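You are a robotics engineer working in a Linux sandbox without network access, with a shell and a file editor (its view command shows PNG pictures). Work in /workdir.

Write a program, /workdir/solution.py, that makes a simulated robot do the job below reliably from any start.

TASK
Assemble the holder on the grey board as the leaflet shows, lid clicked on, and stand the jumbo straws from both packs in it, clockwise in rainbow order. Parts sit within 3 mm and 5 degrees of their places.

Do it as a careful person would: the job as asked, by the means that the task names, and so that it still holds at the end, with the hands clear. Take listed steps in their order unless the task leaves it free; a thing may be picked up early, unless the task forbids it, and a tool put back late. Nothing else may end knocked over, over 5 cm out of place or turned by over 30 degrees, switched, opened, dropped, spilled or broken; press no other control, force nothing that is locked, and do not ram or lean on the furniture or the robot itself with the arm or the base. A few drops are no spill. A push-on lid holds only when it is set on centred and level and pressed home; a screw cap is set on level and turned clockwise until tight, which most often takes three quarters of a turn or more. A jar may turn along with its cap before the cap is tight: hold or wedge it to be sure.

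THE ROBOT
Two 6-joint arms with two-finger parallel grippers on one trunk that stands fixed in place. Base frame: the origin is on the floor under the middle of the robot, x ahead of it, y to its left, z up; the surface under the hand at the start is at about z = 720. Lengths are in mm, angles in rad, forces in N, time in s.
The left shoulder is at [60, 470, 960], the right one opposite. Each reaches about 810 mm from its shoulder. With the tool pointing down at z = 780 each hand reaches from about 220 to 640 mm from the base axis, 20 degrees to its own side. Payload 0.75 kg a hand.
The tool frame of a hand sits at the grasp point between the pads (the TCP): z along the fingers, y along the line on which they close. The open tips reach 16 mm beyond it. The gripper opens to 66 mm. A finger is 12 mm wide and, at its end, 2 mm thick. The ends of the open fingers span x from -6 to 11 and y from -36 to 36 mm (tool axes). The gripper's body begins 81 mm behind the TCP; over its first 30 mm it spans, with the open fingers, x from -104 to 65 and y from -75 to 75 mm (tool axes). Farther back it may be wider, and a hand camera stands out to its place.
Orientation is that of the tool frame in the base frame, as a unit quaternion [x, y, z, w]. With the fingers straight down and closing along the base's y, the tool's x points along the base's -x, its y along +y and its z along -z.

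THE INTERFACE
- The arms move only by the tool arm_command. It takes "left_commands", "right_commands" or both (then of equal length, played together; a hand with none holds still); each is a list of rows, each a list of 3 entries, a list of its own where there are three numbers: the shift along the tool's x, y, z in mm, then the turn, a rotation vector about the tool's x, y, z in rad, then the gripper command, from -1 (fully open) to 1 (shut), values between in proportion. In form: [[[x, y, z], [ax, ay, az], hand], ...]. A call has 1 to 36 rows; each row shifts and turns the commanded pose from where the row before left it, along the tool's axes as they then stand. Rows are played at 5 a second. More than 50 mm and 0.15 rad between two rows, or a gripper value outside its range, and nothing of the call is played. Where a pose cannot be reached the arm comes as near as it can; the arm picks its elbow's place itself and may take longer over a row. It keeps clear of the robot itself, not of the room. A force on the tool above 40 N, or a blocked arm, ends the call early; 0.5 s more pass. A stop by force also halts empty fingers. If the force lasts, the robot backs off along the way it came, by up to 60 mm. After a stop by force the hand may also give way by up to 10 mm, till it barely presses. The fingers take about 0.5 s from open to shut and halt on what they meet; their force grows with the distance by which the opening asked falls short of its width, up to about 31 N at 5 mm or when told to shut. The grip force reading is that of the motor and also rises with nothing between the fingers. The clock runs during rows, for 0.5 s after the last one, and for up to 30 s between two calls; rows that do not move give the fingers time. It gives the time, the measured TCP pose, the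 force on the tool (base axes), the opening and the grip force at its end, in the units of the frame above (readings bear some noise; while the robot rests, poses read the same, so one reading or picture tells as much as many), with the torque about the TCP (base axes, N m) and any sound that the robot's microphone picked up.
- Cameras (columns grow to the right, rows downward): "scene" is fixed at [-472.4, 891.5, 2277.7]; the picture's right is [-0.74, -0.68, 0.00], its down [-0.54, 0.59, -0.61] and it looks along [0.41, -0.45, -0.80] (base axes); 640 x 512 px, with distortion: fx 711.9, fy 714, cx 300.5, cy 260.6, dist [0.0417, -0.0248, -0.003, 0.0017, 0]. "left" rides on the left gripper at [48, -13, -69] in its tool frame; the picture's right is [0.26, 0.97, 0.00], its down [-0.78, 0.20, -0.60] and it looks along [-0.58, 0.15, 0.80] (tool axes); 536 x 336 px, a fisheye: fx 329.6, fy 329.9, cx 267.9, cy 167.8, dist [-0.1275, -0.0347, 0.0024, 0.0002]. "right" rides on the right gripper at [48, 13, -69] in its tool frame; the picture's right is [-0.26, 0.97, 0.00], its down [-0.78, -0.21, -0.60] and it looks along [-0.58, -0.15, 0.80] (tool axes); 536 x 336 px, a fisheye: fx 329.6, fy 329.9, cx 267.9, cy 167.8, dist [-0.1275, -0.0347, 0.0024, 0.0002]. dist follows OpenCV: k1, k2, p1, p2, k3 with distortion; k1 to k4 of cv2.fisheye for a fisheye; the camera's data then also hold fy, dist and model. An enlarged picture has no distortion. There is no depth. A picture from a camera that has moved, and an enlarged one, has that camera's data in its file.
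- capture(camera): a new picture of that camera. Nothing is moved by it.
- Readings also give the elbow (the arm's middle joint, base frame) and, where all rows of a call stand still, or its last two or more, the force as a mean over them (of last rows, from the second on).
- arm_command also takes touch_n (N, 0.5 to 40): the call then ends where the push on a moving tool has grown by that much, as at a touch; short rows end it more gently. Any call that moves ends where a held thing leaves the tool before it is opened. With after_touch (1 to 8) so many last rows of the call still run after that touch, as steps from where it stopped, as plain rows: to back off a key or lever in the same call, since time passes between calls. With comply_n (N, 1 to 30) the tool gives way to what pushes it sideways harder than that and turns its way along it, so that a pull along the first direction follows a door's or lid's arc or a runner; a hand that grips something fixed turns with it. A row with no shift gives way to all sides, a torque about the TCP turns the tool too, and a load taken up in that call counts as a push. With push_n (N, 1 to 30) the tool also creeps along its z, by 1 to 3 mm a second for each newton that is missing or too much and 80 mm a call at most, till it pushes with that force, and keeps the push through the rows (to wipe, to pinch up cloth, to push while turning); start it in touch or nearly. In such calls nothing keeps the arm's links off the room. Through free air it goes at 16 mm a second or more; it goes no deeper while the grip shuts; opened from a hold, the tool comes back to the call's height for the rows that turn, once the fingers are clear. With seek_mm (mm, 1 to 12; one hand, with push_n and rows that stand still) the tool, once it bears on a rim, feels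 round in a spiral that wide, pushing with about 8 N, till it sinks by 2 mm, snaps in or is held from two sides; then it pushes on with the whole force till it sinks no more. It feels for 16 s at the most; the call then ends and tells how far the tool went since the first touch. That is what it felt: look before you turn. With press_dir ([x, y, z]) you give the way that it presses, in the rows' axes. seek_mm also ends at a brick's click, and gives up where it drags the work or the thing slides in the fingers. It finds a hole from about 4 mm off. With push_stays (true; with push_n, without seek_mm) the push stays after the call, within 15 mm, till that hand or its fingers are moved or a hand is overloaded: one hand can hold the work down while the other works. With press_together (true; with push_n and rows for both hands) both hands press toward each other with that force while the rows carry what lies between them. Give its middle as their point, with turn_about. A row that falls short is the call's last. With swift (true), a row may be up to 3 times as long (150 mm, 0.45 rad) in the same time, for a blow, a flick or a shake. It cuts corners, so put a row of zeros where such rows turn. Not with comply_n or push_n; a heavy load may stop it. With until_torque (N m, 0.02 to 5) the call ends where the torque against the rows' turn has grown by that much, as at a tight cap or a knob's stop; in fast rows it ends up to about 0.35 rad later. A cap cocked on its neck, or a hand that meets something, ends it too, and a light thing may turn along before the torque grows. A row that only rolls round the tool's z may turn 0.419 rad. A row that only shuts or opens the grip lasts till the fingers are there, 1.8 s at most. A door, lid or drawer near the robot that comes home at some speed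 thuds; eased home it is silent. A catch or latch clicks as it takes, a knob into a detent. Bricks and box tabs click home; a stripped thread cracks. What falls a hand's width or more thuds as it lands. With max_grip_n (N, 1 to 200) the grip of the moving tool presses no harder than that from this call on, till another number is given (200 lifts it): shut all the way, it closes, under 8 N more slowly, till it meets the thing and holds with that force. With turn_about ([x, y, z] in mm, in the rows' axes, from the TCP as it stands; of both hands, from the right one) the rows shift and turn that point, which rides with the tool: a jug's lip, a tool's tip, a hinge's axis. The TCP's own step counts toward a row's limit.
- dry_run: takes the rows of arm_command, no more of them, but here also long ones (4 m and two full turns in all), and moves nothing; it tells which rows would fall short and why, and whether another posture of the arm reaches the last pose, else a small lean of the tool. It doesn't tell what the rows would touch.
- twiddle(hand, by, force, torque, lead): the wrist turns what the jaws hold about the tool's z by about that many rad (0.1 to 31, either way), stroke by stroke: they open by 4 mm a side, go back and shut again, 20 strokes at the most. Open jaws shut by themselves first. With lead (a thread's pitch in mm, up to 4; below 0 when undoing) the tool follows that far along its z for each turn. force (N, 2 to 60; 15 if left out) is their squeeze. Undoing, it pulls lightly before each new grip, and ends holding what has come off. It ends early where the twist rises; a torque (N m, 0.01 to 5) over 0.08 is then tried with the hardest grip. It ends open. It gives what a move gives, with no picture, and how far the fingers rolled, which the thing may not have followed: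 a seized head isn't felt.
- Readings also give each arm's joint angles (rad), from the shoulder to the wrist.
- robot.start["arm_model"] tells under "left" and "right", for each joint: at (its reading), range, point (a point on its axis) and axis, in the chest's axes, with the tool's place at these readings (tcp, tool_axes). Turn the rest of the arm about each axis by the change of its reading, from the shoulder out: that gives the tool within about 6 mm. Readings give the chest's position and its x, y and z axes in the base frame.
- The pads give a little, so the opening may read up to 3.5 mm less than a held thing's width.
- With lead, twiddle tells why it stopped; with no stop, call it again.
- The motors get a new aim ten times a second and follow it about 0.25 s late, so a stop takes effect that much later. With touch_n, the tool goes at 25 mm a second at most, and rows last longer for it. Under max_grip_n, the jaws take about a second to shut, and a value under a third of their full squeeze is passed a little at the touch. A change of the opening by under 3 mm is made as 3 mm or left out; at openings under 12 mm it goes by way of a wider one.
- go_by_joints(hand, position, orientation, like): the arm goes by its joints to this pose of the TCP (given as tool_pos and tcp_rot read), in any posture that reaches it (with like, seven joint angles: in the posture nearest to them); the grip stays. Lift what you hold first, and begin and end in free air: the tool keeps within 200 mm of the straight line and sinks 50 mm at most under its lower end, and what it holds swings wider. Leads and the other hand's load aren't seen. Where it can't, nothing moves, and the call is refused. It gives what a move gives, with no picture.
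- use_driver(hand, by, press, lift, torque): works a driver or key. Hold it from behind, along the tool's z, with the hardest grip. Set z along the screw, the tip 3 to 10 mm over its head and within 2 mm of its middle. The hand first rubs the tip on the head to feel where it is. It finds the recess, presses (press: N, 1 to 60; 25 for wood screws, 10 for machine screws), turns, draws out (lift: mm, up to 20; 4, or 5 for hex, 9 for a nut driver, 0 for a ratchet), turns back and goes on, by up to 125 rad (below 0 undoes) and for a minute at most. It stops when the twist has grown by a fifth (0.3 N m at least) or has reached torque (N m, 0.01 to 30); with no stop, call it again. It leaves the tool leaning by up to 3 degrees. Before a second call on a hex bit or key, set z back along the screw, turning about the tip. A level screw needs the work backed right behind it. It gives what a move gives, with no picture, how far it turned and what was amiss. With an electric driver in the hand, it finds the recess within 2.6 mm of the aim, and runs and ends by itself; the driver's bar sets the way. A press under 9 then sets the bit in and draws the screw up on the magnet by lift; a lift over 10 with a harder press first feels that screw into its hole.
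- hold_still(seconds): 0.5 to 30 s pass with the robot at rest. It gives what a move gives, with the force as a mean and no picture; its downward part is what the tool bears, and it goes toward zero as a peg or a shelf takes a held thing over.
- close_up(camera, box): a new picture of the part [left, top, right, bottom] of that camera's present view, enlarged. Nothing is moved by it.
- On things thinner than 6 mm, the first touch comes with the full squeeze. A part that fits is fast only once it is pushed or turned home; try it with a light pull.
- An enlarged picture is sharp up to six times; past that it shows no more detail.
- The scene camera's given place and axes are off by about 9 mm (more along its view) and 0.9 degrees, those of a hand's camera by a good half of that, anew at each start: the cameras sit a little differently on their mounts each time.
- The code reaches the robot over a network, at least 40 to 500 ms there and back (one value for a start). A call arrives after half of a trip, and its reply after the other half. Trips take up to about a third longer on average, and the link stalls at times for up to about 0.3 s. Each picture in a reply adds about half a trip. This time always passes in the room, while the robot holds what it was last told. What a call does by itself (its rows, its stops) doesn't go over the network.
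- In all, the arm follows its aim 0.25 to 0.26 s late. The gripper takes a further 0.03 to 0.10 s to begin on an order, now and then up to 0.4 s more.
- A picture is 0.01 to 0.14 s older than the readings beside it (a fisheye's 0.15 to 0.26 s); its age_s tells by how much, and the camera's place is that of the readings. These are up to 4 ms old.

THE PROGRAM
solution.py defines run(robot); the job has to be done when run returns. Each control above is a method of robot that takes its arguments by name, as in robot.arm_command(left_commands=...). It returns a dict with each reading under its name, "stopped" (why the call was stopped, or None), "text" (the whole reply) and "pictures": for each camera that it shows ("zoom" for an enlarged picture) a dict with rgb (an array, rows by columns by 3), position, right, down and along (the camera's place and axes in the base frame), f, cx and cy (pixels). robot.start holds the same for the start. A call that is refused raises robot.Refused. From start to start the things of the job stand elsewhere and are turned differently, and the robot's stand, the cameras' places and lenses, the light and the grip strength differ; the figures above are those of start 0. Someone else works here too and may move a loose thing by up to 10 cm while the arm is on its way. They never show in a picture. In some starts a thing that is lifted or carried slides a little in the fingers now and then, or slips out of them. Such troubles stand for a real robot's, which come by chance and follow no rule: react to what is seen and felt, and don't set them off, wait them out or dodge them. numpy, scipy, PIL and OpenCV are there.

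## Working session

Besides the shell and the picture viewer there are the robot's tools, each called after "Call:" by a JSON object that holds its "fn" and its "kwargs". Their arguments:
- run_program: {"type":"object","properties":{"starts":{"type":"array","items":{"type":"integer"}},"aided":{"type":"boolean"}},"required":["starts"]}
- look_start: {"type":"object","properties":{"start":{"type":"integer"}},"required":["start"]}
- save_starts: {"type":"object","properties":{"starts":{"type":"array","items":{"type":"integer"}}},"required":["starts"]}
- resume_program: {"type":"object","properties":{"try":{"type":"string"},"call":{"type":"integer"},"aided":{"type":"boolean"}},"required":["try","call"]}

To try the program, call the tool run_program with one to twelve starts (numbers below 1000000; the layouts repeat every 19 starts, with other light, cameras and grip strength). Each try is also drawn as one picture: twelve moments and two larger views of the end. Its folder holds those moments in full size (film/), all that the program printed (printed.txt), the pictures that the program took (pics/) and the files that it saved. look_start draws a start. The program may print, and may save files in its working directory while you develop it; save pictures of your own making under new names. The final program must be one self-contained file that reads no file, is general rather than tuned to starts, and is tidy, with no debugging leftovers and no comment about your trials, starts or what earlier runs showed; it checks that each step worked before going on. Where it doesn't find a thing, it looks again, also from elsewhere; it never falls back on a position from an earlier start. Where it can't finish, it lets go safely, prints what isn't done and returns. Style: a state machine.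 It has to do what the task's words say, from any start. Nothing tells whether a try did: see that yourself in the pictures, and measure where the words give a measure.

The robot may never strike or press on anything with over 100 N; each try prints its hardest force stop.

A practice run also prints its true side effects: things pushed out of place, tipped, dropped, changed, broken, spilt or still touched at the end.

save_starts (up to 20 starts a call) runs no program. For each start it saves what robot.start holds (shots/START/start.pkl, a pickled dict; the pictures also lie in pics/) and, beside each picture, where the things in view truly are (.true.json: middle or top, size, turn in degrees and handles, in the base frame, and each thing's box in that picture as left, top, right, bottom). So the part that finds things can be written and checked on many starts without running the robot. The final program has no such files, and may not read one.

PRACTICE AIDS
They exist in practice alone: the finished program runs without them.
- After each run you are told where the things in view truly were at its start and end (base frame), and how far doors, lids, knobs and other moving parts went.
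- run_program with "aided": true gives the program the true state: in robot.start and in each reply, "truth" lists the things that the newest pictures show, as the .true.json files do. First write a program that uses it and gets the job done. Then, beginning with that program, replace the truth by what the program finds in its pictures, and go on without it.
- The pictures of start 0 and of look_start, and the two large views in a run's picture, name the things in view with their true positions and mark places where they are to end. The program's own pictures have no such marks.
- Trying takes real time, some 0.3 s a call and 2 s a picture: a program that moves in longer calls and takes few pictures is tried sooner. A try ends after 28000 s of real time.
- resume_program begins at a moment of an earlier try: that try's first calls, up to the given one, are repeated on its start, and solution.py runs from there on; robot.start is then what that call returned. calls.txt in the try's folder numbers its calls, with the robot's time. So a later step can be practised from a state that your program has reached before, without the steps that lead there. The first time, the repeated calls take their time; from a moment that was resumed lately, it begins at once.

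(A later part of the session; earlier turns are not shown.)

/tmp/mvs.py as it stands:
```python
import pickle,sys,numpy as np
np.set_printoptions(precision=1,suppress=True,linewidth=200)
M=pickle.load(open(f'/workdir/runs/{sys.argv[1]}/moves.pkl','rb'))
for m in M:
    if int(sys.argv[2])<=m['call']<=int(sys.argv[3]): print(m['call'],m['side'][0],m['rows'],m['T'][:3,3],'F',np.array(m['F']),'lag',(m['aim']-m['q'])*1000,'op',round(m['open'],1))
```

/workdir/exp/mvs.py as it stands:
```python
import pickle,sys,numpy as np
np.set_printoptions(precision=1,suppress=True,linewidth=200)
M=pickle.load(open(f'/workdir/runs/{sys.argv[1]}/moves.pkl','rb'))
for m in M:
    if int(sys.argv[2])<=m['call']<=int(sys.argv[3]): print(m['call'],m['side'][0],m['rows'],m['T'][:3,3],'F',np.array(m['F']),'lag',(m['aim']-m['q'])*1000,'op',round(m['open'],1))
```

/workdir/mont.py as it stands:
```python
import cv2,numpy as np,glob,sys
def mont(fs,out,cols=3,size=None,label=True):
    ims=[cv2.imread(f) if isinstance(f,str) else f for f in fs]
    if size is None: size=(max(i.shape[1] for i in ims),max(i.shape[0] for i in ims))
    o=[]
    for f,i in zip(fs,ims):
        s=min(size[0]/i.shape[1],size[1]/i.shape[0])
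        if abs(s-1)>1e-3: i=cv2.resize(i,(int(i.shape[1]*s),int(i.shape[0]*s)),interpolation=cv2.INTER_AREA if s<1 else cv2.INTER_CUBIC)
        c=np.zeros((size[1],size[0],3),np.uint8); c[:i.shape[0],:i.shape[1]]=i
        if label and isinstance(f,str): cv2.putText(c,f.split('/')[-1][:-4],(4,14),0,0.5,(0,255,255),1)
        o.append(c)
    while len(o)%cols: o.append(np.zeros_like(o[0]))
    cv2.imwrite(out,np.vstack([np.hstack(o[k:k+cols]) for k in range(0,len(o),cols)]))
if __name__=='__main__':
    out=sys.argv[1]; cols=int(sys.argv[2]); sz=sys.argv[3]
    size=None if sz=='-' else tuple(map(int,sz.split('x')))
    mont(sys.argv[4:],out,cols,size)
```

Call:
{"fn": "run_program", "kwargs": {"starts": [42,22,26,33,37,44,48,21,49,51]}}

```text
start 42: the program ran to its end; ended at 1757 s after 831 calls; force stops 0; side effects: none; picture: runs/033_start42/film.png
truly, at the start (base frame, mm): straw holder middle [500.0, -51.0, 778.0], turned -89.0 degrees; drain insert middle [503.0, -186.0, 770.0], turned -89.0 degrees; jumbo straw middle [478.0, 287.0, 737.0], turned 89.0 degrees; jumbo straw middle [506.0, 287.0, 737.0], turned 89.0 degrees; jumbo straw middle [534.0, 286.0, 737.0], turned 89.0 degrees; jumbo straw middle [562.0, 286.0, 737.0], turned 89.0 degrees; jumbo straw middle [590.0, 285.0, 737.0], turned 89.0 degrees; jumbo straw middle [618.0, 285.0, 737.0], turned 89.0 degrees; jumbo straw middle [480.0, -411.0, 737.0], turned -88.0 degrees; jumbo straw middle [508.0, -410.0, 737.0], turned -88.0 degrees; jumbo straw middle [536.0, -409.0, 737.0], turned -88.0 degrees; jumbo straw middle [564.0, -408.0, 737.0], turned -88.0 degrees; jumbo straw middle [592.0, -407.0, 737.0], turned -88.0 degrees; jumbo straw middle [620.0, -406.0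, 737.0], turned -88.0 degrees; holder lid middle [497.0, 86.0, 746.0], turned -89.0 degrees; parts board middle [500.0, -51.0, 723.0], turned -89.0 degrees
truly, at the end (base frame, mm): straw holder middle [500.0, -50.0, 778.0], turned -89.0 degrees; drain insert middle [501.0, -49.0, 775.0], turned -88.0 degrees; jumbo straw middle [475.0, -106.0, 830.0], turned -28.0 degrees; jumbo straw middle [475.0, 326.0, 737.0], turned -46.0 degrees; jumbo straw middle [536.0, -49.0, 844.0], turned 170.0 degrees; jumbo straw middle [526.0, 304.0, 737.0], turned -49.0 degrees; jumbo straw middle [519.0, -80.0, 844.0], turned -19.0 degrees; jumbo straw middle [577.0, 281.0, 737.0], turned -50.0 degrees; jumbo straw middle [456.0, -449.0, 737.0], turned -52.0 degrees; jumbo straw middle [531.0, -67.0, 844.0], turned 81.0 degrees; jumbo straw middle [511.0, -435.0, 737.0], turned 15.0 degrees; jumbo straw middle [536.0, -424.0, 737.0], turned -52.0 degrees; jumbo straw middle [563.0, -416.0, 737.0], turned -52.0 degrees; jumbo straw middle [501.0, -87.0, 844.0], turned 1.0 degrees; holder lid middle [500.0, -50.0, 844.0], turned -88.0 degrees; straw pack middle [521.0, 327.0, 735.0], turned -114.0 degrees
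DROP red straw of the left pack (0, 1)
Setback: the red straw of the left pack has slipped from the fingers
DROP orange straw of the left pack (0, 1)
Setback: the orange straw of the left pack has slipped from the fingers
DROP yellow straw of the left pack (2,)
Setback: the yellow straw of the left pack has slipped from the fingers
Setback: the yellow straw of the left pack is not seen clearly
Setback: the yellow straw of the left pack is not seen clearly
Setback: the yellow straw of the left pack is not seen clearly
Setback: the yellow straw of the left pack is not to be seen
Setback: the yellow straw of the left pack is not seen clearly
Setback: the yellow straw of the left pack is not seen clearly
Setback: the yellow straw of the left pack is not seen clearly
Setback: the yellow straw of the left pack is not to be seen
Not done: yellow straw of the left pack, yellow straw of the right pack, green straw of the left pack, green straw of the right pack, blue straw of the left pack, blue straw of the right pack, purple straw of the left pack, purple straw of the right pack
calls 831 pictures 179 time 1400

start 22: the program ran to its end; ended at 2367 s after 1124 calls; force stops 6, the hardest at 51 N; side effects: none; picture: runs/033_start22/film.png
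truly, at the start (base frame, mm): straw holder middle [302.0, 11.0, 778.0], turned -87.0 degrees; drain insert middle [308.0, -124.0, 770.0], turned -87.0 degrees; jumbo straw middle [294.0, 376.0, 737.0], turned 91.0 degrees; jumbo straw middle [322.0, 377.0, 737.0], turned 91.0 degrees; jumbo straw middle [350.0, 377.0, 737.0], turned 91.0 degrees; jumbo straw middle [378.0, 378.0, 737.0], turned 91.0 degrees; jumbo straw middle [406.0, 378.0, 737.0], turned 91.0 degrees; jumbo straw middle [434.0, 379.0, 737.0], turned 91.0 degrees; jumbo straw middle [310.0, -343.0, 737.0], turned -107.0 degrees; jumbo straw middle [337.0, -351.0, 737.0], turned -107.0 degrees; jumbo straw middle [363.0, -359.0, 737.0], turned -107.0 degrees; jumbo straw middle [390.0, -368.0, 737.0], turned -107.0 degrees; jumbo straw middle [417.0, -376.0, 737.0], turned -107.0 degrees; jumbo straw middle [444.0, -385.0, 737.0], turned -107.0 degrees; holder lid middle [296.0, 147.0, 746.0], turned -87.0 degrees; straw holder leaflet middle [525.0, 0.0, 853.0], turned -90.0 degrees
truly, at the end (base frame, mm): straw holder middle [311.0, 5.0, 778.0], turned -89.0 degrees; drain insert middle [311.0, 6.0, 775.0], turned -90.0 degrees; jumbo straw middle [293.0, -26.0, 844.0], turned 19.0 degrees; jumbo straw middle [423.0, 107.0, 726.0], turned 0.0 degrees; jumbo straw middle [347.0, 7.0, 844.0], turned -101.0 degrees; jumbo straw middle [275.0, 4.0, 844.0], turned -100.0 degrees; jumbo straw middle [329.0, -25.0, 844.0], turned -122.0 degrees; jumbo straw middle [292.0, 35.0, 844.0], turned -100.0 degrees; jumbo straw middle [278.0, 23.0, 844.0], turned 92.0 degrees; jumbo straw middle [343.0, -13.0, 844.0], turned 99.0 degrees; jumbo straw middle [310.0, 41.0, 844.0], turned 110.0 degrees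; jumbo straw middle [280.0, -12.0, 844.0], turned 99.0 degrees; jumbo straw middle [377.0, -377.0, 737.0], turned -122.0 degrees; jumbo straw middle [311.0, -30.0, 844.0], turned 99.0 degrees; holder lid middle [311.0, 5.0, 844.0], turned -89.0 degrees; straw pack middle [352.0, 409.0, 735.0], turned -101.0 degrees
DROP red straw of the left pack (0, 1)
Setback: the red straw of the left pack has slipped from the fingers
DROP orange straw of the left pack (0, 1)
Setback: the orange straw of the left pack has slipped from the fingers
DROP yellow straw of the left pack (2,)
Setback: the yellow straw of the left pack has slipped from the fingers
DROP green straw of the left pack (0, 1)
Setback: the green straw of the left pack has slipped from the fingers
Setback: the left arm stopped in row 1 (left hand): the force on the tool passed its limit at 49 N (the readings are from after the stop); the commanded pose is now the measured one
Setback: the left arm stopped in row 1 (left hand): the force on the tool passed its limit at 51 N (the readings are from after the stop); the commanded pose is now the measured one
Setback: the left arm stopped in row 1 (left hand): the force on the tool passed its limit at 50 N (the readings are from after the stop); the commanded pose is now the measured one
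Setback: the left arm stopped in row 1 (left hand): the force on the tool passed its limit at 44 N (the readings are from after the stop); the commanded pose is now the measured one
Setback: the left arm stopped in row 1 (left hand): the force on the tool passed its limit at 46 N (the readings are from after the stop); the commanded pose is now the measured one
Setback: the left arm stopped in row 1 (left hand): the force on the tool passed its limit at 47 N (the readings are from after the stop); the commanded pose is now the measured one
DROP blue straw of the left pack (0, 1)
Setback: the blue straw of the left pack has slipped from the fingers
DROP purple straw of the left pack (2,)
Setback: the purple straw of the left pack has slipped from the fingers
Setback: the fallen purple straw of the left pack cannot be reached
Setback: the fallen purple straw of the left pack cannot be reached
Setback: the fallen purple straw of the left pack cannot be reached
Setback: the fallen purple straw of the left pack cannot be reached
Setback: the fallen purple straw of the left pack cannot be reached
Setback: the fallen purple straw of the left pack cannot be reached
Setback: the fallen purple straw of the left pack cannot be reached
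Setback: the fallen purple straw of the left pack cannot be reached
Not done: purple straw of the left pack, purple straw of the right pack
calls 1124 pictures 190 time 1878

start 26: the program ran to its end; ended at 2120 s after 1137 calls; force stops 0; side effects: sh blue1 on the floor; picture: runs/033_start26/film.png
truly, at the start (base frame, mm): straw holder middle [470.0, -40.0, 778.0], turned -92.0 degrees; drain insert middle [465.0, -175.0, 770.0], turned -92.0 degrees; jumbo straw middle [425.0, 309.0, 737.0], turned 88.0 degrees; jumbo straw middle [453.0, 308.0, 737.0], turned 88.0 degrees; jumbo straw middle [481.0, 307.0, 737.0], turned 88.0 degrees; jumbo straw middle [509.0, 306.0, 737.0], turned 88.0 degrees; jumbo straw middle [537.0, 306.0, 737.0], turned 88.0 degrees; jumbo straw middle [565.0, 305.0, 737.0], turned 88.0 degrees; jumbo straw middle [417.0, -418.0, 737.0], turned -87.0 degrees; jumbo straw middle [445.0, -417.0, 737.0], turned -87.0 degrees; jumbo straw middle [473.0, -416.0, 737.0], turned -87.0 degrees; jumbo straw middle [501.0, -414.0, 737.0], turned -87.0 degrees; jumbo straw middle [529.0, -413.0, 737.0], turned -87.0 degrees; jumbo straw middle [557.0, -412.0, 737.0], turned -87.0 degrees; holder lid middle [474.0, 97.0, 746.0], turned -92.0 degrees; parts board middle [470.0, -40.0, 723.0], turned -92.0 degrees
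truly, at the end (base frame, mm): straw holder middle [474.0, -40.0, 778.0], turned -92.0 degrees; drain insert middle [475.0, -41.0, 775.0], turned -93.0 degrees; jumbo straw middle [455.0, -69.0, 844.0], turned -100.0 degrees; jumbo straw middle [429.0, 351.0, 737.0], turned 120.0 degrees; jumbo straw middle [510.0, -42.0, 844.0], turned -92.0 degrees; jumbo straw middle [439.0, -38.0, 844.0], turned -91.0 degrees; jumbo straw middle [490.0, -72.0, 844.0], turned 19.0 degrees; jumbo straw middle [176.0, 259.0, 6.0], turned -94.0 degrees; jumbo straw middle [443.0, -21.0, 844.0], turned 9.0 degrees; jumbo straw middle [506.0, -59.0, 844.0], turned 89.0 degrees; jumbo straw middle [473.0, -416.0, 737.0], turned -70.0 degrees; jumbo straw middle [442.0, -57.0, 844.0], turned 88.0 degrees; jumbo straw middle [529.0, -413.0, 737.0], turned -70.0 degrees; jumbo straw middle [472.0, -75.0, 844.0], turned 19.0 degrees; holder lid middle [474.0, -40.0, 844.0], turned -92.0 degrees; straw pack middle [475.0, 355.0, 735.0], turned -108.0 degrees
DROP red straw of the left pack (0, 1)
Setback: the red straw of the left pack has slipped from the fingers
DROP orange straw of the left pack (2,)
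Setback: the orange straw of the left pack has slipped from the fingers
Setback: the fingers do not get to the orange straw of the left pack
Setback: the fingers do not get to the orange straw of the left pack
Setback: the fingers do not get to the orange straw of the left pack
DROP yellow straw of the left pack (0, 1)
Setback: the yellow straw of the left pack has slipped from the fingers
DROP green straw of the left pack (0, 1)
Setback: the green straw of the left pack has slipped from the fingers
DROP blue straw of the left pack (2,)
Setback: the blue straw of the left pack has slipped from the fingers
Setback: the blue straw of the left pack is not to be seen
Setback: the blue straw of the left pack is not to be seen
Setback: the blue straw of the left pack is not to be seen
Setback: the blue straw of the left pack is not seen clearly
Setback: the blue straw of the left pack is not to be seen
Setback: the blue straw of the left pack is not to be seen
Setback: the blue straw of the left pack is not to be seen
Setback: the blue straw of the left pack is not to be seen
Not done: blue straw of the left pack, blue straw of the right pack, purple straw of the left pack, purple straw of the right pack
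calls 1137 pictures 224 time 1737

start 33: the program ran to its end; ended at 2319 s after 1204 calls; force stops 0; side effects: sh purple1 on the floor; picture: runs/033_start33/film.png
truly, at the start (base frame, mm): straw holder middle [412.0, -51.0, 778.0], turned -89.0 degrees; drain insert middle [414.0, -186.0, 770.0], turned -89.0 degrees; jumbo straw middle [360.0, 322.0, 737.0], turned 92.0 degrees; jumbo straw middle [388.0, 322.0, 737.0], turned 92.0 degrees; jumbo straw middle [416.0, 323.0, 737.0], turned 92.0 degrees; jumbo straw middle [444.0, 324.0, 737.0], turned 92.0 degrees; jumbo straw middle [472.0, 325.0, 737.0], turned 92.0 degrees; jumbo straw middle [500.0, 326.0, 737.0], turned 92.0 degrees; jumbo straw middle [452.0, -420.0, 737.0], turned -84.0 degrees; jumbo straw middle [480.0, -417.0, 737.0], turned -84.0 degrees; jumbo straw middle [507.0, -414.0, 737.0], turned -84.0 degrees; jumbo straw middle [535.0, -411.0, 737.0], turned -84.0 degrees; jumbo straw middle [563.0, -409.0, 737.0], turned -84.0 degrees; jumbo straw middle [591.0, -406.0, 737.0], turned -84.0 degrees; holder lid middle [411.0, 86.0, 746.0], turned -89.0 degrees; parts board middle [412.0, -51.0, 723.0], turned -89.0 degrees
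truly, at the end (base frame, mm): straw holder middle [413.0, -52.0, 778.0], turned -89.0 degrees; drain insert middle [414.0, -52.0, 775.0], turned -89.0 degrees; jumbo straw middle [395.0, -84.0, 844.0], turned -20.0 degrees; jumbo straw middle [261.0, 160.0, 6.0], turned -7.0 degrees; jumbo straw middle [449.0, -51.0, 844.0], turned -10.0 degrees; jumbo straw middle [377.0, -53.0, 844.0], turned -99.0 degrees; jumbo straw middle [430.0, -84.0, 844.0], turned 101.0 degrees; jumbo straw middle [393.0, -21.0, 844.0], turned 141.0 degrees; jumbo straw middle [382.0, -35.0, 844.0], turned 11.0 degrees; jumbo straw middle [444.0, -69.0, 844.0], turned 91.0 degrees; jumbo straw middle [411.0, -17.0, 844.0], turned 101.0 degrees; jumbo straw middle [382.0, -71.0, 844.0], turned 12.0 degrees; jumbo straw middle [512.0, -405.0, 737.0], turned -84.0 degrees; jumbo straw middle [413.0, -88.0, 844.0], turned 1.0 degrees; holder lid middle [413.0, -52.0, 844.0], turned -89.0 degrees; straw pack middle [386.0, 318.0, 735.0], turned -109.0 degrees
DROP red straw of the left pack (0, 1)
Setback: the red straw of the left pack has slipped from the fingers
DROP orange straw of the left pack (2,)
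Setback: the orange straw of the left pack has slipped from the fingers
DROP yellow straw of the left pack (0, 1)
Setback: the yellow straw of the left pack has slipped from the fingers
DROP green straw of the left pack (0, 1)
Setback: the green straw of the left pack has slipped from the fingers
DROP blue straw of the left pack (2,)
Setback: the blue straw of the left pack has slipped from the fingers
DROP purple straw of the left pack (0, 1)
Setback: the purple straw of the left pack has slipped from the fingers
Setback: the purple straw of the left pack is not to be seen
Setback: the purple straw of the left pack is not to be seen
Setback: the purple straw of the left pack is not to be seen
Setback: the purple straw of the left pack is not to be seen
Setback: the purple straw of the left pack is not to be seen
Setback: the purple straw of the left pack is not to be seen
Setback: the purple straw of the left pack is not to be seen
Setback: the purple straw of the left pack is not to be seen
Not done: purple straw of the left pack, purple straw of the right pack
calls 1204 pictures 225 time 1965

start 37: the program ran to its end; ended at 1121 s after 604 calls; force stops 0; side effects: none; picture: runs/033_start37/film.png
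truly, at the start (base frame, mm): straw holder middle [316.0, 90.0, 778.0], turned -88.0 degrees; drain insert middle [321.0, -45.0, 770.0], turned -88.0 degrees; jumbo straw middle [245.0, 479.0, 737.0], turned 90.0 degrees; jumbo straw middle [273.0, 479.0, 737.0], turned 90.0 degrees; jumbo straw middle [301.0, 480.0, 737.0], turned 90.0 degrees; jumbo straw middle [329.0, 480.0, 737.0], turned 90.0 degrees; jumbo straw middle [357.0, 480.0, 737.0], turned 90.0 degrees; jumbo straw middle [385.0, 480.0, 737.0], turned 90.0 degrees; jumbo straw middle [340.0, -248.0, 737.0], turned -85.0 degrees; jumbo straw middle [368.0, -246.0, 737.0], turned -85.0 degrees; jumbo straw middle [396.0, -243.0, 737.0], turned -85.0 degrees; jumbo straw middle [424.0, -241.0, 737.0], turned -85.0 degrees; jumbo straw middle [452.0, -238.0, 737.0], turned -85.0 degrees; jumbo straw middle [479.0, -236.0, 737.0], turned -85.0 degrees; holder lid middle [311.0, 227.0, 746.0], turned -88.0 degrees; straw holder leaflet middle [525.0, 100.0, 853.0], turned -90.0 degrees
truly, at the end (base frame, mm): straw holder middle [316.0, 90.0, 778.0], turned -88.0 degrees; drain insert middle [315.0, 89.0, 775.0], turned -89.0 degrees; jumbo straw middle [298.0, 19.0, 732.0], turned -95.0 degrees; jumbo straw middle [273.0, 479.0, 737.0], turned 32.0 degrees; jumbo straw middle [351.0, 91.0, 844.0], turned -21.0 degrees; jumbo straw middle [329.0, 480.0, 737.0], turned 32.0 degrees; jumbo straw middle [335.0, 60.0, 844.0], turned -21.0 degrees; jumbo straw middle [385.0, 480.0, 737.0], turned 32.0 degrees; jumbo straw middle [319.0, -298.0, 737.0], turned -103.0 degrees; jumbo straw middle [347.0, 72.0, 844.0], turned 100.0 degrees; jumbo straw middle [371.0, -277.0, 737.0], turned -103.0 degrees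; jumbo straw middle [397.0, -269.0, 737.0], turned -117.0 degrees; jumbo straw middle [423.0, -256.0, 737.0], turned -103.0 degrees; jumbo straw middle [316.0, 54.0, 844.0], turned 115.0 degrees; holder lid middle [316.0, 90.0, 844.0], turned -88.0 degrees; straw pack middle [315.0, 499.0, 735.0], turned -90.0 degrees
DROP red straw of the left pack (0, 1)
Setback: the red straw of the left pack has slipped from the fingers
DROP orange straw of the left pack (0, 1)
Setback: the orange straw of the left pack has slipped from the fingers
DROP yellow straw of the left pack (2,)
Setback: the yellow straw of the left pack has slipped from the fingers
Setback: the fallen yellow straw of the left pack cannot be reached
Setback: the fallen yellow straw of the left pack cannot be reached
Setback: the fallen yellow straw of the left pack cannot be reached
Setback: the fallen yellow straw of the left pack cannot be reached
Setback: the fallen yellow straw of the left pack cannot be reached
Setback: the fallen yellow straw of the left pack cannot be reached
Setback: the fallen yellow straw of the left pack cannot be reached
Setback: the fallen yellow straw of the left pack cannot be reached
Not done: yellow straw of the left pack, yellow straw of the right pack, green straw of the left pack, green straw of the right pack, blue straw of the left pack, blue straw of the right pack, purple straw of the left pack, purple straw of the right pack
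calls 604 pictures 111 time 945

start 44: the program ran to its end; ended at 1730 s after 962 calls; force stops 0; side effects: sh green2 on the floor; picture: runs/033_start44/film.png
truly, at the start (base frame, mm): straw holder middle [315.0, 12.0, 778.0], turned -93.0 degrees; drain insert middle [308.0, -122.0, 770.0], turned -93.0 degrees; jumbo straw middle [266.0, 341.0, 737.0], turned 102.0 degrees; jumbo straw middle [293.0, 347.0, 737.0], turned 102.0 degrees; jumbo straw middle [321.0, 353.0, 737.0], turned 102.0 degrees; jumbo straw middle [348.0, 358.0, 737.0], turned 102.0 degrees; jumbo straw middle [375.0, 364.0, 737.0], turned 102.0 degrees; jumbo straw middle [403.0, 370.0, 737.0], turned 102.0 degrees; jumbo straw middle [321.0, -313.0, 737.0], turned -108.0 degrees; jumbo straw middle [348.0, -321.0, 737.0], turned -108.0 degrees; jumbo straw middle [374.0, -330.0, 737.0], turned -108.0 degrees; jumbo straw middle [401.0, -338.0, 737.0], turned -108.0 degrees; jumbo straw middle [428.0, -347.0, 737.0], turned -108.0 degrees; jumbo straw middle [454.0, -355.0, 737.0], turned -108.0 degrees; holder lid middle [321.0, 149.0, 746.0], turned -93.0 degrees; straw holder leaflet middle [525.0, 0.0, 853.0], turned -90.0 degrees
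truly, at the end (base frame, mm): straw holder middle [313.0, 14.0, 778.0], turned -93.0 degrees; drain insert middle [312.0, 14.0, 775.0], turned -93.0 degrees; jumbo straw middle [293.0, -15.0, 844.0], turned -90.0 degrees; jumbo straw middle [278.0, 372.0, 737.0], turned -104.0 degrees; jumbo straw middle [349.0, 13.0, 844.0], turned -100.0 degrees; jumbo straw middle [276.0, 15.0, 844.0], turned -110.0 degrees; jumbo straw middle [328.0, -19.0, 844.0], turned -110.0 degrees; jumbo straw middle [390.0, 372.0, 737.0], turned 107.0 degrees; jumbo straw middle [-212.0, 239.0, 6.0], turned 4.0 degrees; jumbo straw middle [343.0, -4.0, 844.0], turned 0.0 degrees; jumbo straw middle [335.0, -354.0, 737.0], turned -95.0 degrees; jumbo straw middle [280.0, -3.0, 844.0], turned 69.0 degrees; jumbo straw middle [391.0, -347.0, 737.0], turned 111.0 degrees; jumbo straw middle [311.0, -22.0, 844.0], turned 100.0 degrees; holder lid middle [313.0, 14.0, 844.0], turned -93.0 degrees; straw pack middle [351.0, -371.0, 735.0], turned -83.0 degrees
DROP red straw of the right pack (2,)
Setback: the red straw of the right pack has slipped from the fingers
DROP orange straw of the right pack (0, 1)
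Setback: the orange straw of the right pack has slipped from the fingers
DROP yellow straw of the right pack (0, 1)
Setback: the yellow straw of the right pack has slipped from the fingers
DROP green straw of the right pack (2,)
Setback: the green straw of the right pack has slipped from the fingers
Setback: the green straw of the right pack is not to be seen
Setback: the green straw of the right pack is not to be seen
Setback: the green straw of the right pack is not to be seen
Setback: the green straw of the right pack is not to be seen
Setback: the green straw of the right pack is not to be seen
Setback: the green straw of the right pack is not to be seen
Setback: the green straw of the right pack is not to be seen
Setback: the green straw of the right pack is not to be seen
Not done: green straw of the right pack, blue straw of the left pack, blue straw of the right pack, purple straw of the left pack, purple straw of the right pack
calls 962 pictures 187 time 1480

start 48: the program ran to its end; ended at 1916 s after 940 calls; force stops 0; side effects: none; picture: runs/033_start48/film.png
truly, at the start (base frame, mm): straw holder middle [297.0, 86.0, 778.0], turned -89.0 degrees; drain insert middle [300.0, -49.0, 770.0], turned -89.0 degrees; jumbo straw middle [284.0, 426.0, 737.0], turned 99.0 degrees; jumbo straw middle [312.0, 430.0, 737.0], turned 99.0 degrees; jumbo straw middle [339.0, 435.0, 737.0], turned 99.0 degrees; jumbo straw middle [367.0, 439.0, 737.0], turned 99.0 degrees; jumbo straw middle [394.0, 444.0, 737.0], turned 99.0 degrees; jumbo straw middle [422.0, 448.0, 737.0], turned 99.0 degrees; jumbo straw middle [310.0, -232.0, 737.0], turned -95.0 degrees; jumbo straw middle [338.0, -235.0, 737.0], turned -95.0 degrees;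 jumbo straw middle [366.0, -238.0, 737.0], turned -95.0 degrees; jumbo straw middle [394.0, -240.0, 737.0], turned -95.0 degrees; jumbo straw middle [422.0, -243.0, 737.0], turned -95.0 degrees; jumbo straw middle [449.0, -246.0, 737.0], turned -95.0 degrees; holder lid middle [295.0, 223.0, 746.0], turned -89.0 degrees; straw holder leaflet middle [525.0, 100.0, 853.0], turned -90.0 degrees
truly, at the end (base frame, mm): straw holder middle [300.0, 88.0, 778.0], turned -88.0 degrees; drain insert middle [301.0, 88.0, 775.0], turned -87.0 degrees; jumbo straw middle [282.0, 56.0, 844.0], turned -89.0 degrees; jumbo straw middle [300.0, 450.0, 737.0], turned 175.0 degrees; jumbo straw middle [336.0, 90.0, 844.0], turned -98.0 degrees; jumbo straw middle [263.0, 88.0, 844.0], turned -99.0 degrees; jumbo straw middle [319.0, 58.0, 844.0], turned -98.0 degrees; jumbo straw middle [281.0, 119.0, 844.0], turned -109.0 degrees; jumbo straw middle [267.0, 105.0, 844.0], turned 96.0 degrees; jumbo straw middle [330.0, 71.0, 844.0], turned 130.0 degrees; jumbo straw middle [298.0, 123.0, 844.0], turned -68.0 degrees; jumbo straw middle [269.0, 70.0, 844.0], turned 110.0 degrees; jumbo straw middle [393.0, -262.0, 737.0], turned -135.0 degrees; jumbo straw middle [300.0, 52.0, 844.0], turned -40.0 degrees; holder lid middle [300.0, 88.0, 844.0], turned -88.0 degrees; straw pack middle [326.0, 465.0, 735.0], turned -93.0 degrees
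DROP red straw of the right pack (0, 1)
Setback: the red straw of the right pack has slipped from the fingers
DROP orange straw of the right pack (2,)
Setback: the orange straw of the right pack has slipped from the fingers
DROP yellow straw of the right pack (0, 1)
Setback: the yellow straw of the right pack has slipped from the fingers
DROP green straw of the right pack (0, 1)
Setback: the green straw of the right pack has slipped from the fingers
DROP blue straw of the right pack (2,)
Setback: the blue straw of the right pack has slipped from the fingers
Setback: the blue straw of the right pack is no longer where it was
Setback: the blue straw of the right pack is no longer where it was
Setback: the purple straw of the left pack is not seen where it lay
Setback: the purple straw of the left pack is not seen where it lay
Setback: the purple straw of the left pack is not seen where it lay
Setback: the purple straw of the left pack is not seen where it lay
Setback: the purple straw of the left pack is not seen where it lay
Setback: the purple straw of the left pack is not seen where it lay
Setback: the purple straw of the left pack is not seen where it lay
Setback: the purple straw of the left pack is not seen where it lay
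Setback: the purple straw of the left pack is not seen where it lay
Not done: purple straw of the left pack, purple straw of the right pack
calls 940 pictures 167 time 1563

start 21: the program ran to its end; ended at 772 s after 413 calls; force stops 0; side effects: none; picture: runs/033_start21/film.png
truly, at the start (base frame, mm): straw holder middle [479.0, 69.0, 778.0], turned -91.0 degrees; drain insert middle [477.0, -66.0, 770.0], turned -91.0 degrees; jumbo straw middle [431.0, 421.0, 737.0], turned 79.0 degrees; jumbo straw middle [459.0, 416.0, 737.0], turned 79.0 degrees; jumbo straw middle [486.0, 410.0, 737.0], turned 79.0 degrees; jumbo straw middle [514.0, 405.0, 737.0], turned 79.0 degrees; jumbo straw middle [541.0, 400.0, 737.0], turned 79.0 degrees; jumbo straw middle [569.0, 395.0, 737.0], turned 79.0 degrees; jumbo straw middle [395.0, -322.0, 737.0], turned -86.0 degrees; jumbo straw middle [423.0, -320.0, 737.0], turned -86.0 degrees; jumbo straw middle [451.0, -318.0, 737.0], turned -86.0 degrees; jumbo straw middle [479.0, -316.0, 737.0], turned -86.0 degrees; jumbo straw middle [507.0, -315.0, 737.0], turned -86.0 degrees; jumbo straw middle [535.0, -313.0, 737.0], turned -86.0 degrees; holder lid middle [480.0, 206.0, 746.0], turned -91.0 degrees; straw pack middle [504.0, 427.0, 735.0], turned -101.0 degrees
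truly, at the end (base frame, mm): straw holder middle [478.0, 69.0, 778.0], turned -91.0 degrees; drain insert middle [479.0, 70.0, 775.0], turned -94.0 degrees; jumbo straw middle [431.0, 421.0, 737.0], turned 84.0 degrees; jumbo straw middle [459.0, 416.0, 737.0], turned 84.0 degrees; jumbo straw middle [515.0, 70.0, 844.0], turned -1.0 degrees; jumbo straw middle [514.0, 405.0, 737.0], turned 84.0 degrees; jumbo straw middle [541.0, 400.0, 737.0], turned 84.0 degrees; jumbo straw middle [569.0, 395.0, 737.0], turned 84.0 degrees; jumbo straw middle [395.0, -322.0, 737.0], turned -90.0 degrees; jumbo straw middle [569.0, 133.0, 726.0], turned 0.0 degrees; jumbo straw middle [451.0, -318.0, 737.0], turned -90.0 degrees; jumbo straw middle [479.0, -316.0, 737.0], turned -90.0 degrees; jumbo straw middle [507.0, -315.0, 737.0], turned -90.0 degrees; jumbo straw middle [535.0, -313.0, 737.0], turned -90.0 degrees; holder lid middle [478.0, 69.0, 844.0], turned -91.0 degrees; straw pack middle [466.0, -337.0, 735.0], turned -86.0 degrees
Setback: the insert is no longer where it was
DROP red straw of the right pack (2,)
Setback: the red straw of the right pack has slipped from the fingers
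Setback: the fallen red straw of the right pack cannot be reached
Setback: the fallen red straw of the right pack cannot be reached
Setback: the fallen red straw of the right pack cannot be reached
Setback: the fallen red straw of the right pack cannot be reached
Setback: the fallen red straw of the right pack cannot be reached
Setback: the fallen red straw of the right pack cannot be reached
Setback: the fallen red straw of the right pack cannot be reached
Setback: the fallen red straw of the right pack cannot be reached
Not done: red straw of the right pack, orange straw of the left pack, orange straw of the right pack, yellow straw of the left pack, yellow straw of the right pack, green straw of the left pack, green straw of the right pack, blue straw of the left pack, blue straw of the right pack, purple straw of the left pack, purple straw of the right pack
calls 413 pictures 88 time 627

start 49: the program ran to its end; ended at 2471 s after 1062 calls; force stops 0; side effects: none; picture: runs/033_start49/film.png
truly, at the start (base frame, mm): straw holder middle [298.0, -16.0, 778.0], turned -92.0 degrees; drain insert middle [292.0, -151.0, 770.0], turned -92.0 degrees; jumbo straw middle [278.0, 306.0, 737.0], turned 109.0 degrees; jumbo straw middle [304.0, 315.0, 737.0], turned 109.0 degrees; jumbo straw middle [331.0, 324.0, 737.0], turned 109.0 degrees; jumbo straw middle [357.0, 333.0, 737.0], turned 109.0 degrees; jumbo straw middle [384.0, 342.0, 737.0], turned 109.0 degrees; jumbo straw middle [410.0, 351.0, 737.0], turned 109.0 degrees; jumbo straw middle [285.0, -355.0, 737.0], turned -91.0 degrees; jumbo straw middle [313.0, -356.0, 737.0], turned -91.0 degrees; jumbo straw middle [341.0, -356.0, 737.0], turned -91.0 degrees; jumbo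 straw middle [369.0, -357.0, 737.0], turned -91.0 degrees; jumbo straw middle [397.0, -358.0, 737.0], turned -91.0 degrees; jumbo straw middle [425.0, -358.0, 737.0], turned -91.0 degrees; holder lid middle [303.0, 120.0, 746.0], turned -92.0 degrees; straw holder leaflet middle [525.0, 0.0, 853.0], turned -90.0 degrees
truly, at the end (base frame, mm): straw holder middle [297.0, -16.0, 778.0], turned -92.0 degrees; drain insert middle [297.0, -17.0, 775.0], turned -91.0 degrees; jumbo straw middle [277.0, -46.0, 844.0], turned -91.0 degrees; jumbo straw middle [265.0, 343.0, 737.0], turned 82.0 degrees; jumbo straw middle [334.0, -18.0, 844.0], turned -130.0 degrees; jumbo straw middle [260.0, -14.0, 844.0], turned -157.0 degrees; jumbo straw middle [313.0, -48.0, 844.0], turned 162.0 degrees; jumbo straw middle [261.0, 48.0, 831.0], turned -112.0 degrees; jumbo straw middle [266.0, 2.0, 844.0], turned 89.0 degrees; jumbo straw middle [326.0, -36.0, 844.0], turned 90.0 degrees; jumbo straw middle [313.0, -375.0, 737.0], turned -102.0 degrees; jumbo straw middle [265.0, -34.0, 844.0], turned 99.0 degrees; jumbo straw middle [369.0, -369.0, 737.0], turned -102.0 degrees; jumbo straw middle [295.0, -53.0, 844.0], turned 99.0 degrees; holder lid middle [297.0, -16.0, 844.0], turned -92.0 degrees; straw pack middle [329.0, -393.0, 735.0], turned -84.0 degrees
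DROP red straw of the left pack (0, 1)
Setback: the red straw of the left pack has slipped from the fingers
DROP orange straw of the left pack (2,)
Setback: the orange straw of the left pack has slipped from the fingers
Setback: the orange straw of the left pack is not seen where it lay
DROP yellow straw of the left pack (0, 1)
Setback: the yellow straw of the left pack has slipped from the fingers
DROP green straw of the left pack (0, 1)
Setback: the green straw of the left pack has slipped from the fingers
DROP blue straw of the left pack (2,)
Setback: the blue straw of the left pack has slipped from the fingers
Setback: the blue straw of the left pack is not to be seen
Setback: the blue straw of the left pack is not to be seen
Setback: the blue straw of the left pack is not to be seen
Setback: the blue straw of the left pack is not to be seen
Setback: the blue straw of the left pack is not to be seen
Setback: the blue straw of the left pack is not to be seen
Setback: the blue straw of the left pack is not to be seen
Setback: the blue straw of the left pack is not to be seen
Not done: blue straw of the left pack, blue straw of the right pack, purple straw of the left pack, purple straw of the right pack
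calls 1062 pictures 216 time 2065

start 51: the program ran to its end; ended at 1595 s after 742 calls; force stops 0; side effects: sh yellow1 on the floor; picture: runs/033_start51/film.png
truly, at the start (base frame, mm): straw holder middle [509.0, 66.0, 778.0], turned -92.0 degrees; drain insert middle [505.0, -69.0, 770.0], turned -92.0 degrees; jumbo straw middle [448.0, 427.0, 737.0], turned 82.0 degrees; jumbo straw middle [476.0, 423.0, 737.0], turned 82.0 degrees; jumbo straw middle [503.0, 419.0, 737.0], turned 82.0 degrees; jumbo straw middle [531.0, 415.0, 737.0], turned 82.0 degrees; jumbo straw middle [559.0, 412.0, 737.0], turned 82.0 degrees; jumbo straw middle [587.0, 408.0, 737.0], turned 82.0 degrees; jumbo straw middle [503.0, -277.0, 737.0], turned -107.0 degrees; jumbo straw middle [530.0, -285.0, 737.0], turned -107.0 degrees; jumbo straw middle [557.0, -293.0, 737.0], turned -107.0 degrees; jumbo straw middle [583.0, -301.0, 737.0], turned -107.0 degrees; jumbo straw middle [610.0, -309.0, 737.0], turned -107.0 degrees; jumbo straw middle [637.0, -317.0, 737.0], turned -107.0 degrees; holder lid middle [513.0, 203.0, 746.0], turned -92.0 degrees; parts board middle [509.0, 66.0, 723.0], turned -92.0 degrees
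truly, at the end (base frame, mm): straw holder middle [509.0, 67.0, 778.0], turned -92.0 degrees; drain insert middle [510.0, 68.0, 775.0], turned -122.0 degrees; jumbo straw middle [283.0, -78.0, 6.0], turned 122.0 degrees; jumbo straw middle [476.0, 423.0, 737.0], turned 57.0 degrees; jumbo straw middle [545.0, 67.0, 844.0], turned -81.0 degrees; jumbo straw middle [531.0, 415.0, 737.0], turned 57.0 degrees; jumbo straw middle [526.0, 36.0, 844.0], turned -1.0 degrees; jumbo straw middle [587.0, 408.0, 737.0], turned 57.0 degrees; jumbo straw middle [463.0, -343.0, 737.0], turned 60.0 degrees; jumbo straw middle [541.0, 49.0, 844.0], turned 69.0 degrees; jumbo straw middle [518.0, -328.0, 737.0], turned -111.0 degrees; jumbo straw middle [546.0, -323.0, 737.0], turned -106.0 degrees; jumbo straw middle [573.0, -317.0, 737.0], turned -104.0 degrees; jumbo straw middle [509.0, 31.0, 844.0], turned 20.0 degrees; holder lid middle [509.0, 67.0, 844.0], turned -91.0 degrees; straw pack middle [520.0, 437.0, 735.0], turned -98.0 degrees
DROP red straw of the left pack (0, 1)
Setback: the red straw of the left pack has slipped from the fingers
DROP orange straw of the left pack (0, 1)
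Setback: the orange straw of the left pack has slipped from the fingers
DROP yellow straw of the left pack (2,)
Setback: the yellow straw of the left pack has slipped from the fingers
Setback: the yellow straw of the left pack is not to be seen
Setback: the left arm finds no place to look from
Setback: the yellow straw of the left pack is not to be seen
Setback: the left arm finds no place to look from
Setback: the yellow straw of the left pack is not to be seen
Setback: the left arm finds no place to look from
Setback: the yellow straw of the left pack is not to be seen
Setback: the yellow straw of the left pack is not to be seen
Not done: yellow straw of the left pack, yellow straw of the right pack, green straw of the left pack, green straw of the right pack, blue straw of the left pack, blue straw of the right pack, purple straw of the left pack, purple straw of the right pack
calls 742 pictures 157 time 1290
```

```bash
cd /workdir; L=runs/033_start48/log.txt; n=$(grep -n "purple straw of the left pack is not seen where" $L | head -1 | cut -d: -f1); sed -n "$((n-8)),$((n+14))p" $L | cut -c1-150; echo;  L=runs/033_start22/log.txt; n=$(grep -n "STOP" $L | head -1 | cut -d: -f1); sed -n "$((n-14)),$((n+22))p" $L | cut -c1-170
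```

```text
[890] == check_straw blue straw of the right pack t=1508
[892]   v158 right track lid: ok share 0.62 n 95 at [295.1  89.4 847.6] off [ 0.   0.1 -1.   1.  -0.9  1.1] 0.2s
[892]   fit/stands v[158] share 1.00 n 28 off [-0.2 -0.2  0.  -0.2  0.7  1. ]
[892]   stands 6 1.0 28 [ -1.4   0.2 102. ]
[892] == choose blue straw of the right pack t=1510
[892] == grip_straw purple straw of the left pack t=1510
[897]   v159 left left pack: ok share 0.57 n 82 at [316.2 341.9 737. ] off [ 0.   0.  -0.4 -0.2  1.9 -0. ]
[897]   fit/lying_straw v[159] share 0.00 n 0 off [0. 0. 0. 0. 0. 0.]
[897]   SETBACK the purple straw of the left pack is not seen where it lay
[897] == recover purple straw of the left pack t=1520
[899] == choose purple straw of the left pack t=1521
[899] == grip_straw purple straw of the left pack t=1521
[902]   v160 left left pack: ok share 0.59 n 92 at [317.  343.  736.6] off [-0.   0.   0.1  1.1 -0.7 -0.4]
[902]   fit/lying_straw v[160] share 0.00 n 0 off [0. 0. 0. 0. 0. 0.]
[902]   SETBACK the purple straw of the left pack is not seen where it lay
[902] == recover purple straw of the left pack t=1524
[904] == choose purple straw of the left pack t=1525
[904] == grip_straw purple straw of the left pack t=1525
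[907]   v161 left left pack: ok share 0.60 n 92 at [316.4 343.6 736.5] off [ 0.   0.   0.   0.6  0.7 -0.5]
[907]   fit/lying_straw v[161] share 0.00 n 0 off [0. 0. 0. 0. 0. 0.]
[907]   SETBACK the purple straw of the left pack is not seen where it lay
[907] == recover purple straw of the left pack t=1530
[909] == choose purple straw of the left pack t=1531

[632]   settle True in 1: [ 1.3 -0.1  1.6] -> [-0.3  1.3 -1. ]
[635]   v112 right left pack: ok share 0.97 n 181 at [370.5 270.9 737.9] off [-0.2 -0.3  0.1 45.3 -0.8  0.9]
[636]   stayed 1 [-0.2 -0.3  0.1  0.3 -0.8  0.9]
[637]   DROP (0, 1) [384.  268.  791.2   1. ]
[639]   SETBACK the green straw of the left pack has slipped from the fingers
[639] == recover green straw of the left pack t=1103
[642] == choose green straw of the left pack t=1105
[642] == pick_up_straw green straw of the left pack t=1105
[645]   v113 left green straw of the left pack: ok share 0.96 n 158 at [385.5 268.7 736.2] off [ 0.1 -2.5  0.7  0.2 -0.5  6.2]
[648]   v114 left green straw of the left pack: ok share 0.89 n 146 at [383.3 273.1 732.8] off [ 0.   1.4 -4.2  4.5  2.1  2.8]
[648]   fit/fuse v[113, 114] share 0.93 n 306 off [-0.   0.1  0.   0.1 -0.   0.3] doubt 6640.78
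[651]   fit/lying_straw v[115] share 0.77 n 60 off [ 0.1  0.   0.  -0.1  0.2  0.5]
[653]   settle True in 0: [1.1 0.5 0.6] -> [1.1 0.5 0.6]
[654]   settle True in 0: [ 0.3  0.9 -1. ] -> [ 0.3  0.9 -1. ]
[658]   STOP arm_command stopped in row 1 (left hand): the force on the tool passed its limit at 49 N (the readings are from after the stop); the commanded pose is now th
[660]   SETBACK the left arm stopped in row 1 (left hand): the force on the tool passed its limit at 49 N (the readings are from after the stop); the commanded pose is no
[660] == recover green straw of the left pack t=1133
[664] == choose green straw of the left pack t=1136
[664] == pick_up_straw green straw of the left pack t=1136
[667]   v116 left green straw of the left pack: ok share 0.93 n 153 at [385.1 269.  740.7] off [-0.   0.4  0.5 -0.8 -0.9 10.7]
[670]   v117 left green straw of the left pack: ok share 0.93 n 155 at [384.5 270.6 734.9] off [-0.  -4.4 -0.4  1.6  0.5  4.9]
[670]   fit/fuse v[116, 117] share 0.88 n 289 off [ 0.   0.1 -0.  -0.3  0.1 -0.3] doubt 6640.78
[674]   fit/lying_straw v[118] share 0.85 n 66 off [-0.1  0.  -0.  -0.   1.   0.7]
[676]   settle True in 0: [-0.7  0.3 -0.4] -> [-0.7  0.3 -0.4]
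[677]   settle True in 0: [-0.5 -0.8 -0.6] -> [-0.5 -0.8 -0.6]
[681]   STOP arm_command stopped in row 1 (left hand): the force on the tool passed its limit at 51 N (the readings are from after the stop); the commanded pose is now th
[683]   SETBACK the left arm stopped in row 1 (left hand): the force on the tool passed its limit at 51 N (the readings are from after the stop); the commanded pose is no
[683] == recover green straw of the left pack t=1166
[687] == choose green straw of the left pack t=1169
[687] == pick_up_straw green straw of the left pack t=1169
[690]   v119 left green straw of the left pack: ok share 0.99 n 163 at [383.7 269.1 733. ] off [-0.  -4.9  0.3 -0.6  0.5  3. ]
[693]   v120 left green straw of the left pack: ok share 0.95 n 156 at [379.4 266.5 720.5] off [-0.   1.6  2.  -2.5  4.4 -9.5]
[693]   fit/fuse v[119, 120] share 0.97 n 318 off [-0.   0.2 -0.1  0.3 -0.2 -0. ] doubt 6640.78
[697]   fit/lying_straw v[121] share 0.86 n 67 off [-0.1 -0.   0.  -0.   0.   1. ]
[699]   settle True in 0: [ 1.4  0.8 -0.6] -> [ 1.4  0.8 -0.6]
[700]   settle True in 0: [-0.1 -0.3 -1. ] -> [-0.1 -0.3 -1. ]
[704]   STOP arm_command stopped in row 1 (left hand): the force on the tool passed its limit at 50 N (the readings are from after the stop); the commanded pose is now th
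```

```bash
cd /workdir; python mont.py /tmp/m.png 3 536x536 runs/033_start48/o159.jpg runs/033_start48/o160.jpg runs/033_start48/o163.jpg runs/033_start22/o113.jpg runs/033_start22/o114.jpg runs/033_start22/o115.jpg; python exp/mvs.py 033_start22 653 660 | cut -c1-200; grep -n "left pack:" runs/033_start48/log.txt | tail -22 | cut -c1-140 | head -14
```

```text
653 l 5 [384.8 170.8 758.4] F [ 4.2 -6.6 -2.6] lag [  5.5 -37.8   3.1   7.6  -1.    6.8] op 20.8
654 l 2 [385.5 175.6 744.9] F [ 0.6 -1.3  6.1] lag [  6.6 -11.    9.6   9.1 -10.4   6.6] op 20.8
655 l 3 [385.9 175.6 744.5] F [-1.6 -1.3 19.5] lag [ 10.9   0.3  14.5   8.9 -22.8  -8.4] op 21.4
656 l 1 [386.2 175.7 744.7] F [-3.3 -0.9 26.9] lag [ 13.4  15.4  11.9  10.5 -24.5 -12.5] op 21.8
657 l 1 [386.6 175.7 744.5] F [-6.2  1.5 37.3] lag [ 17.   24.7  17.4   9.8 -36.6 -12.5] op 22.2
660 l 1 [386.4 175.  745.1] F [ 0.   0.2 -1.5] lag [  0.4 -19.8  -2.4   2.1   1.2  -0. ] op 20.8
23:[70]   v21 left left pack: ok share 0.99 n 431 at [366.2 335.7 736.7] off [-0.   0.1  0.   0.1  1.5 -0.3]
24:[73]   v22 left left pack: ok share 0.99 n 439 at [366.6 335.8 736.9] off [ 0.   0.1 -0.   0.1  0.8 -0.1]
109:[203]   v47 left left pack: ok share 0.97 n 453 at [368.2 334.1 736.4] off [ 0.2 -0.  -0.  -1.7 -0.7 -0.6]
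121:[220]   v49 right left pack: ok share 0.93 n 327 at [362.8 336.  738.8] off [ 0.1 -0.2  1.6 47.6  5.1  1.8]
203:[330]   v66 left left pack: ok share 0.97 n 393 at [368.  334.3 736.2] off [ 0.2 -0.1 -0.   0.2  0.2 -0.8]
215:[350]   v68 left left pack: ok share 0.81 n 309 at [319.2 341.9 737.1] off [ 0.4  0.   0.  -2.9  0.9  0.1]
227:[366]   v70 right left pack: ok share 0.82 n 282 at [315.1 349.9 735.4] off [-0.   0.5  1.3 52.7  4.7 -1.6]
329:[501]   v92 left left pack: ok share 0.82 n 275 at [319.2 341.7 736.9] off [ 0.4  0.   0.  -0.2 -0.  -0.1]
341:[517]   v94 right left pack: ok share 0.83 n 191 at [313.9 343.  736.7] off [ 0.1 -0.3  1.4 46.   5.4 -0.3]
426:[621]   v112 left left pack: ok share 0.80 n 225 at [319.1 342.4 736.7] off [ 0.4 -0.1  0.   0.7  0.2 -0.3]
438:[637]   v114 right left pack: ok share 0.98 n 151 at [313.9 342.5 737.9] off [ 0.2 -0.4  1.2 44.8  5.2  0.9]
523:[742]   v132 left left pack: ok share 0.99 n 214 at [318.2 342.  736.6] off [ 0.4 -0.  -0.2 -0.4  0.9 -0.4]
535:[758]   v134 right left pack: ok share 1.00 n 92 at [313.1 344.4 737.3] off [-0.  -0.   1.3 47.   5.2  0.3]
641:[897]   v159 left left pack: ok share 0.57 n 82 at [316.2 341.9 737. ] off [ 0.   0.  -0.4 -0.2  1.9 -0. ]
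```

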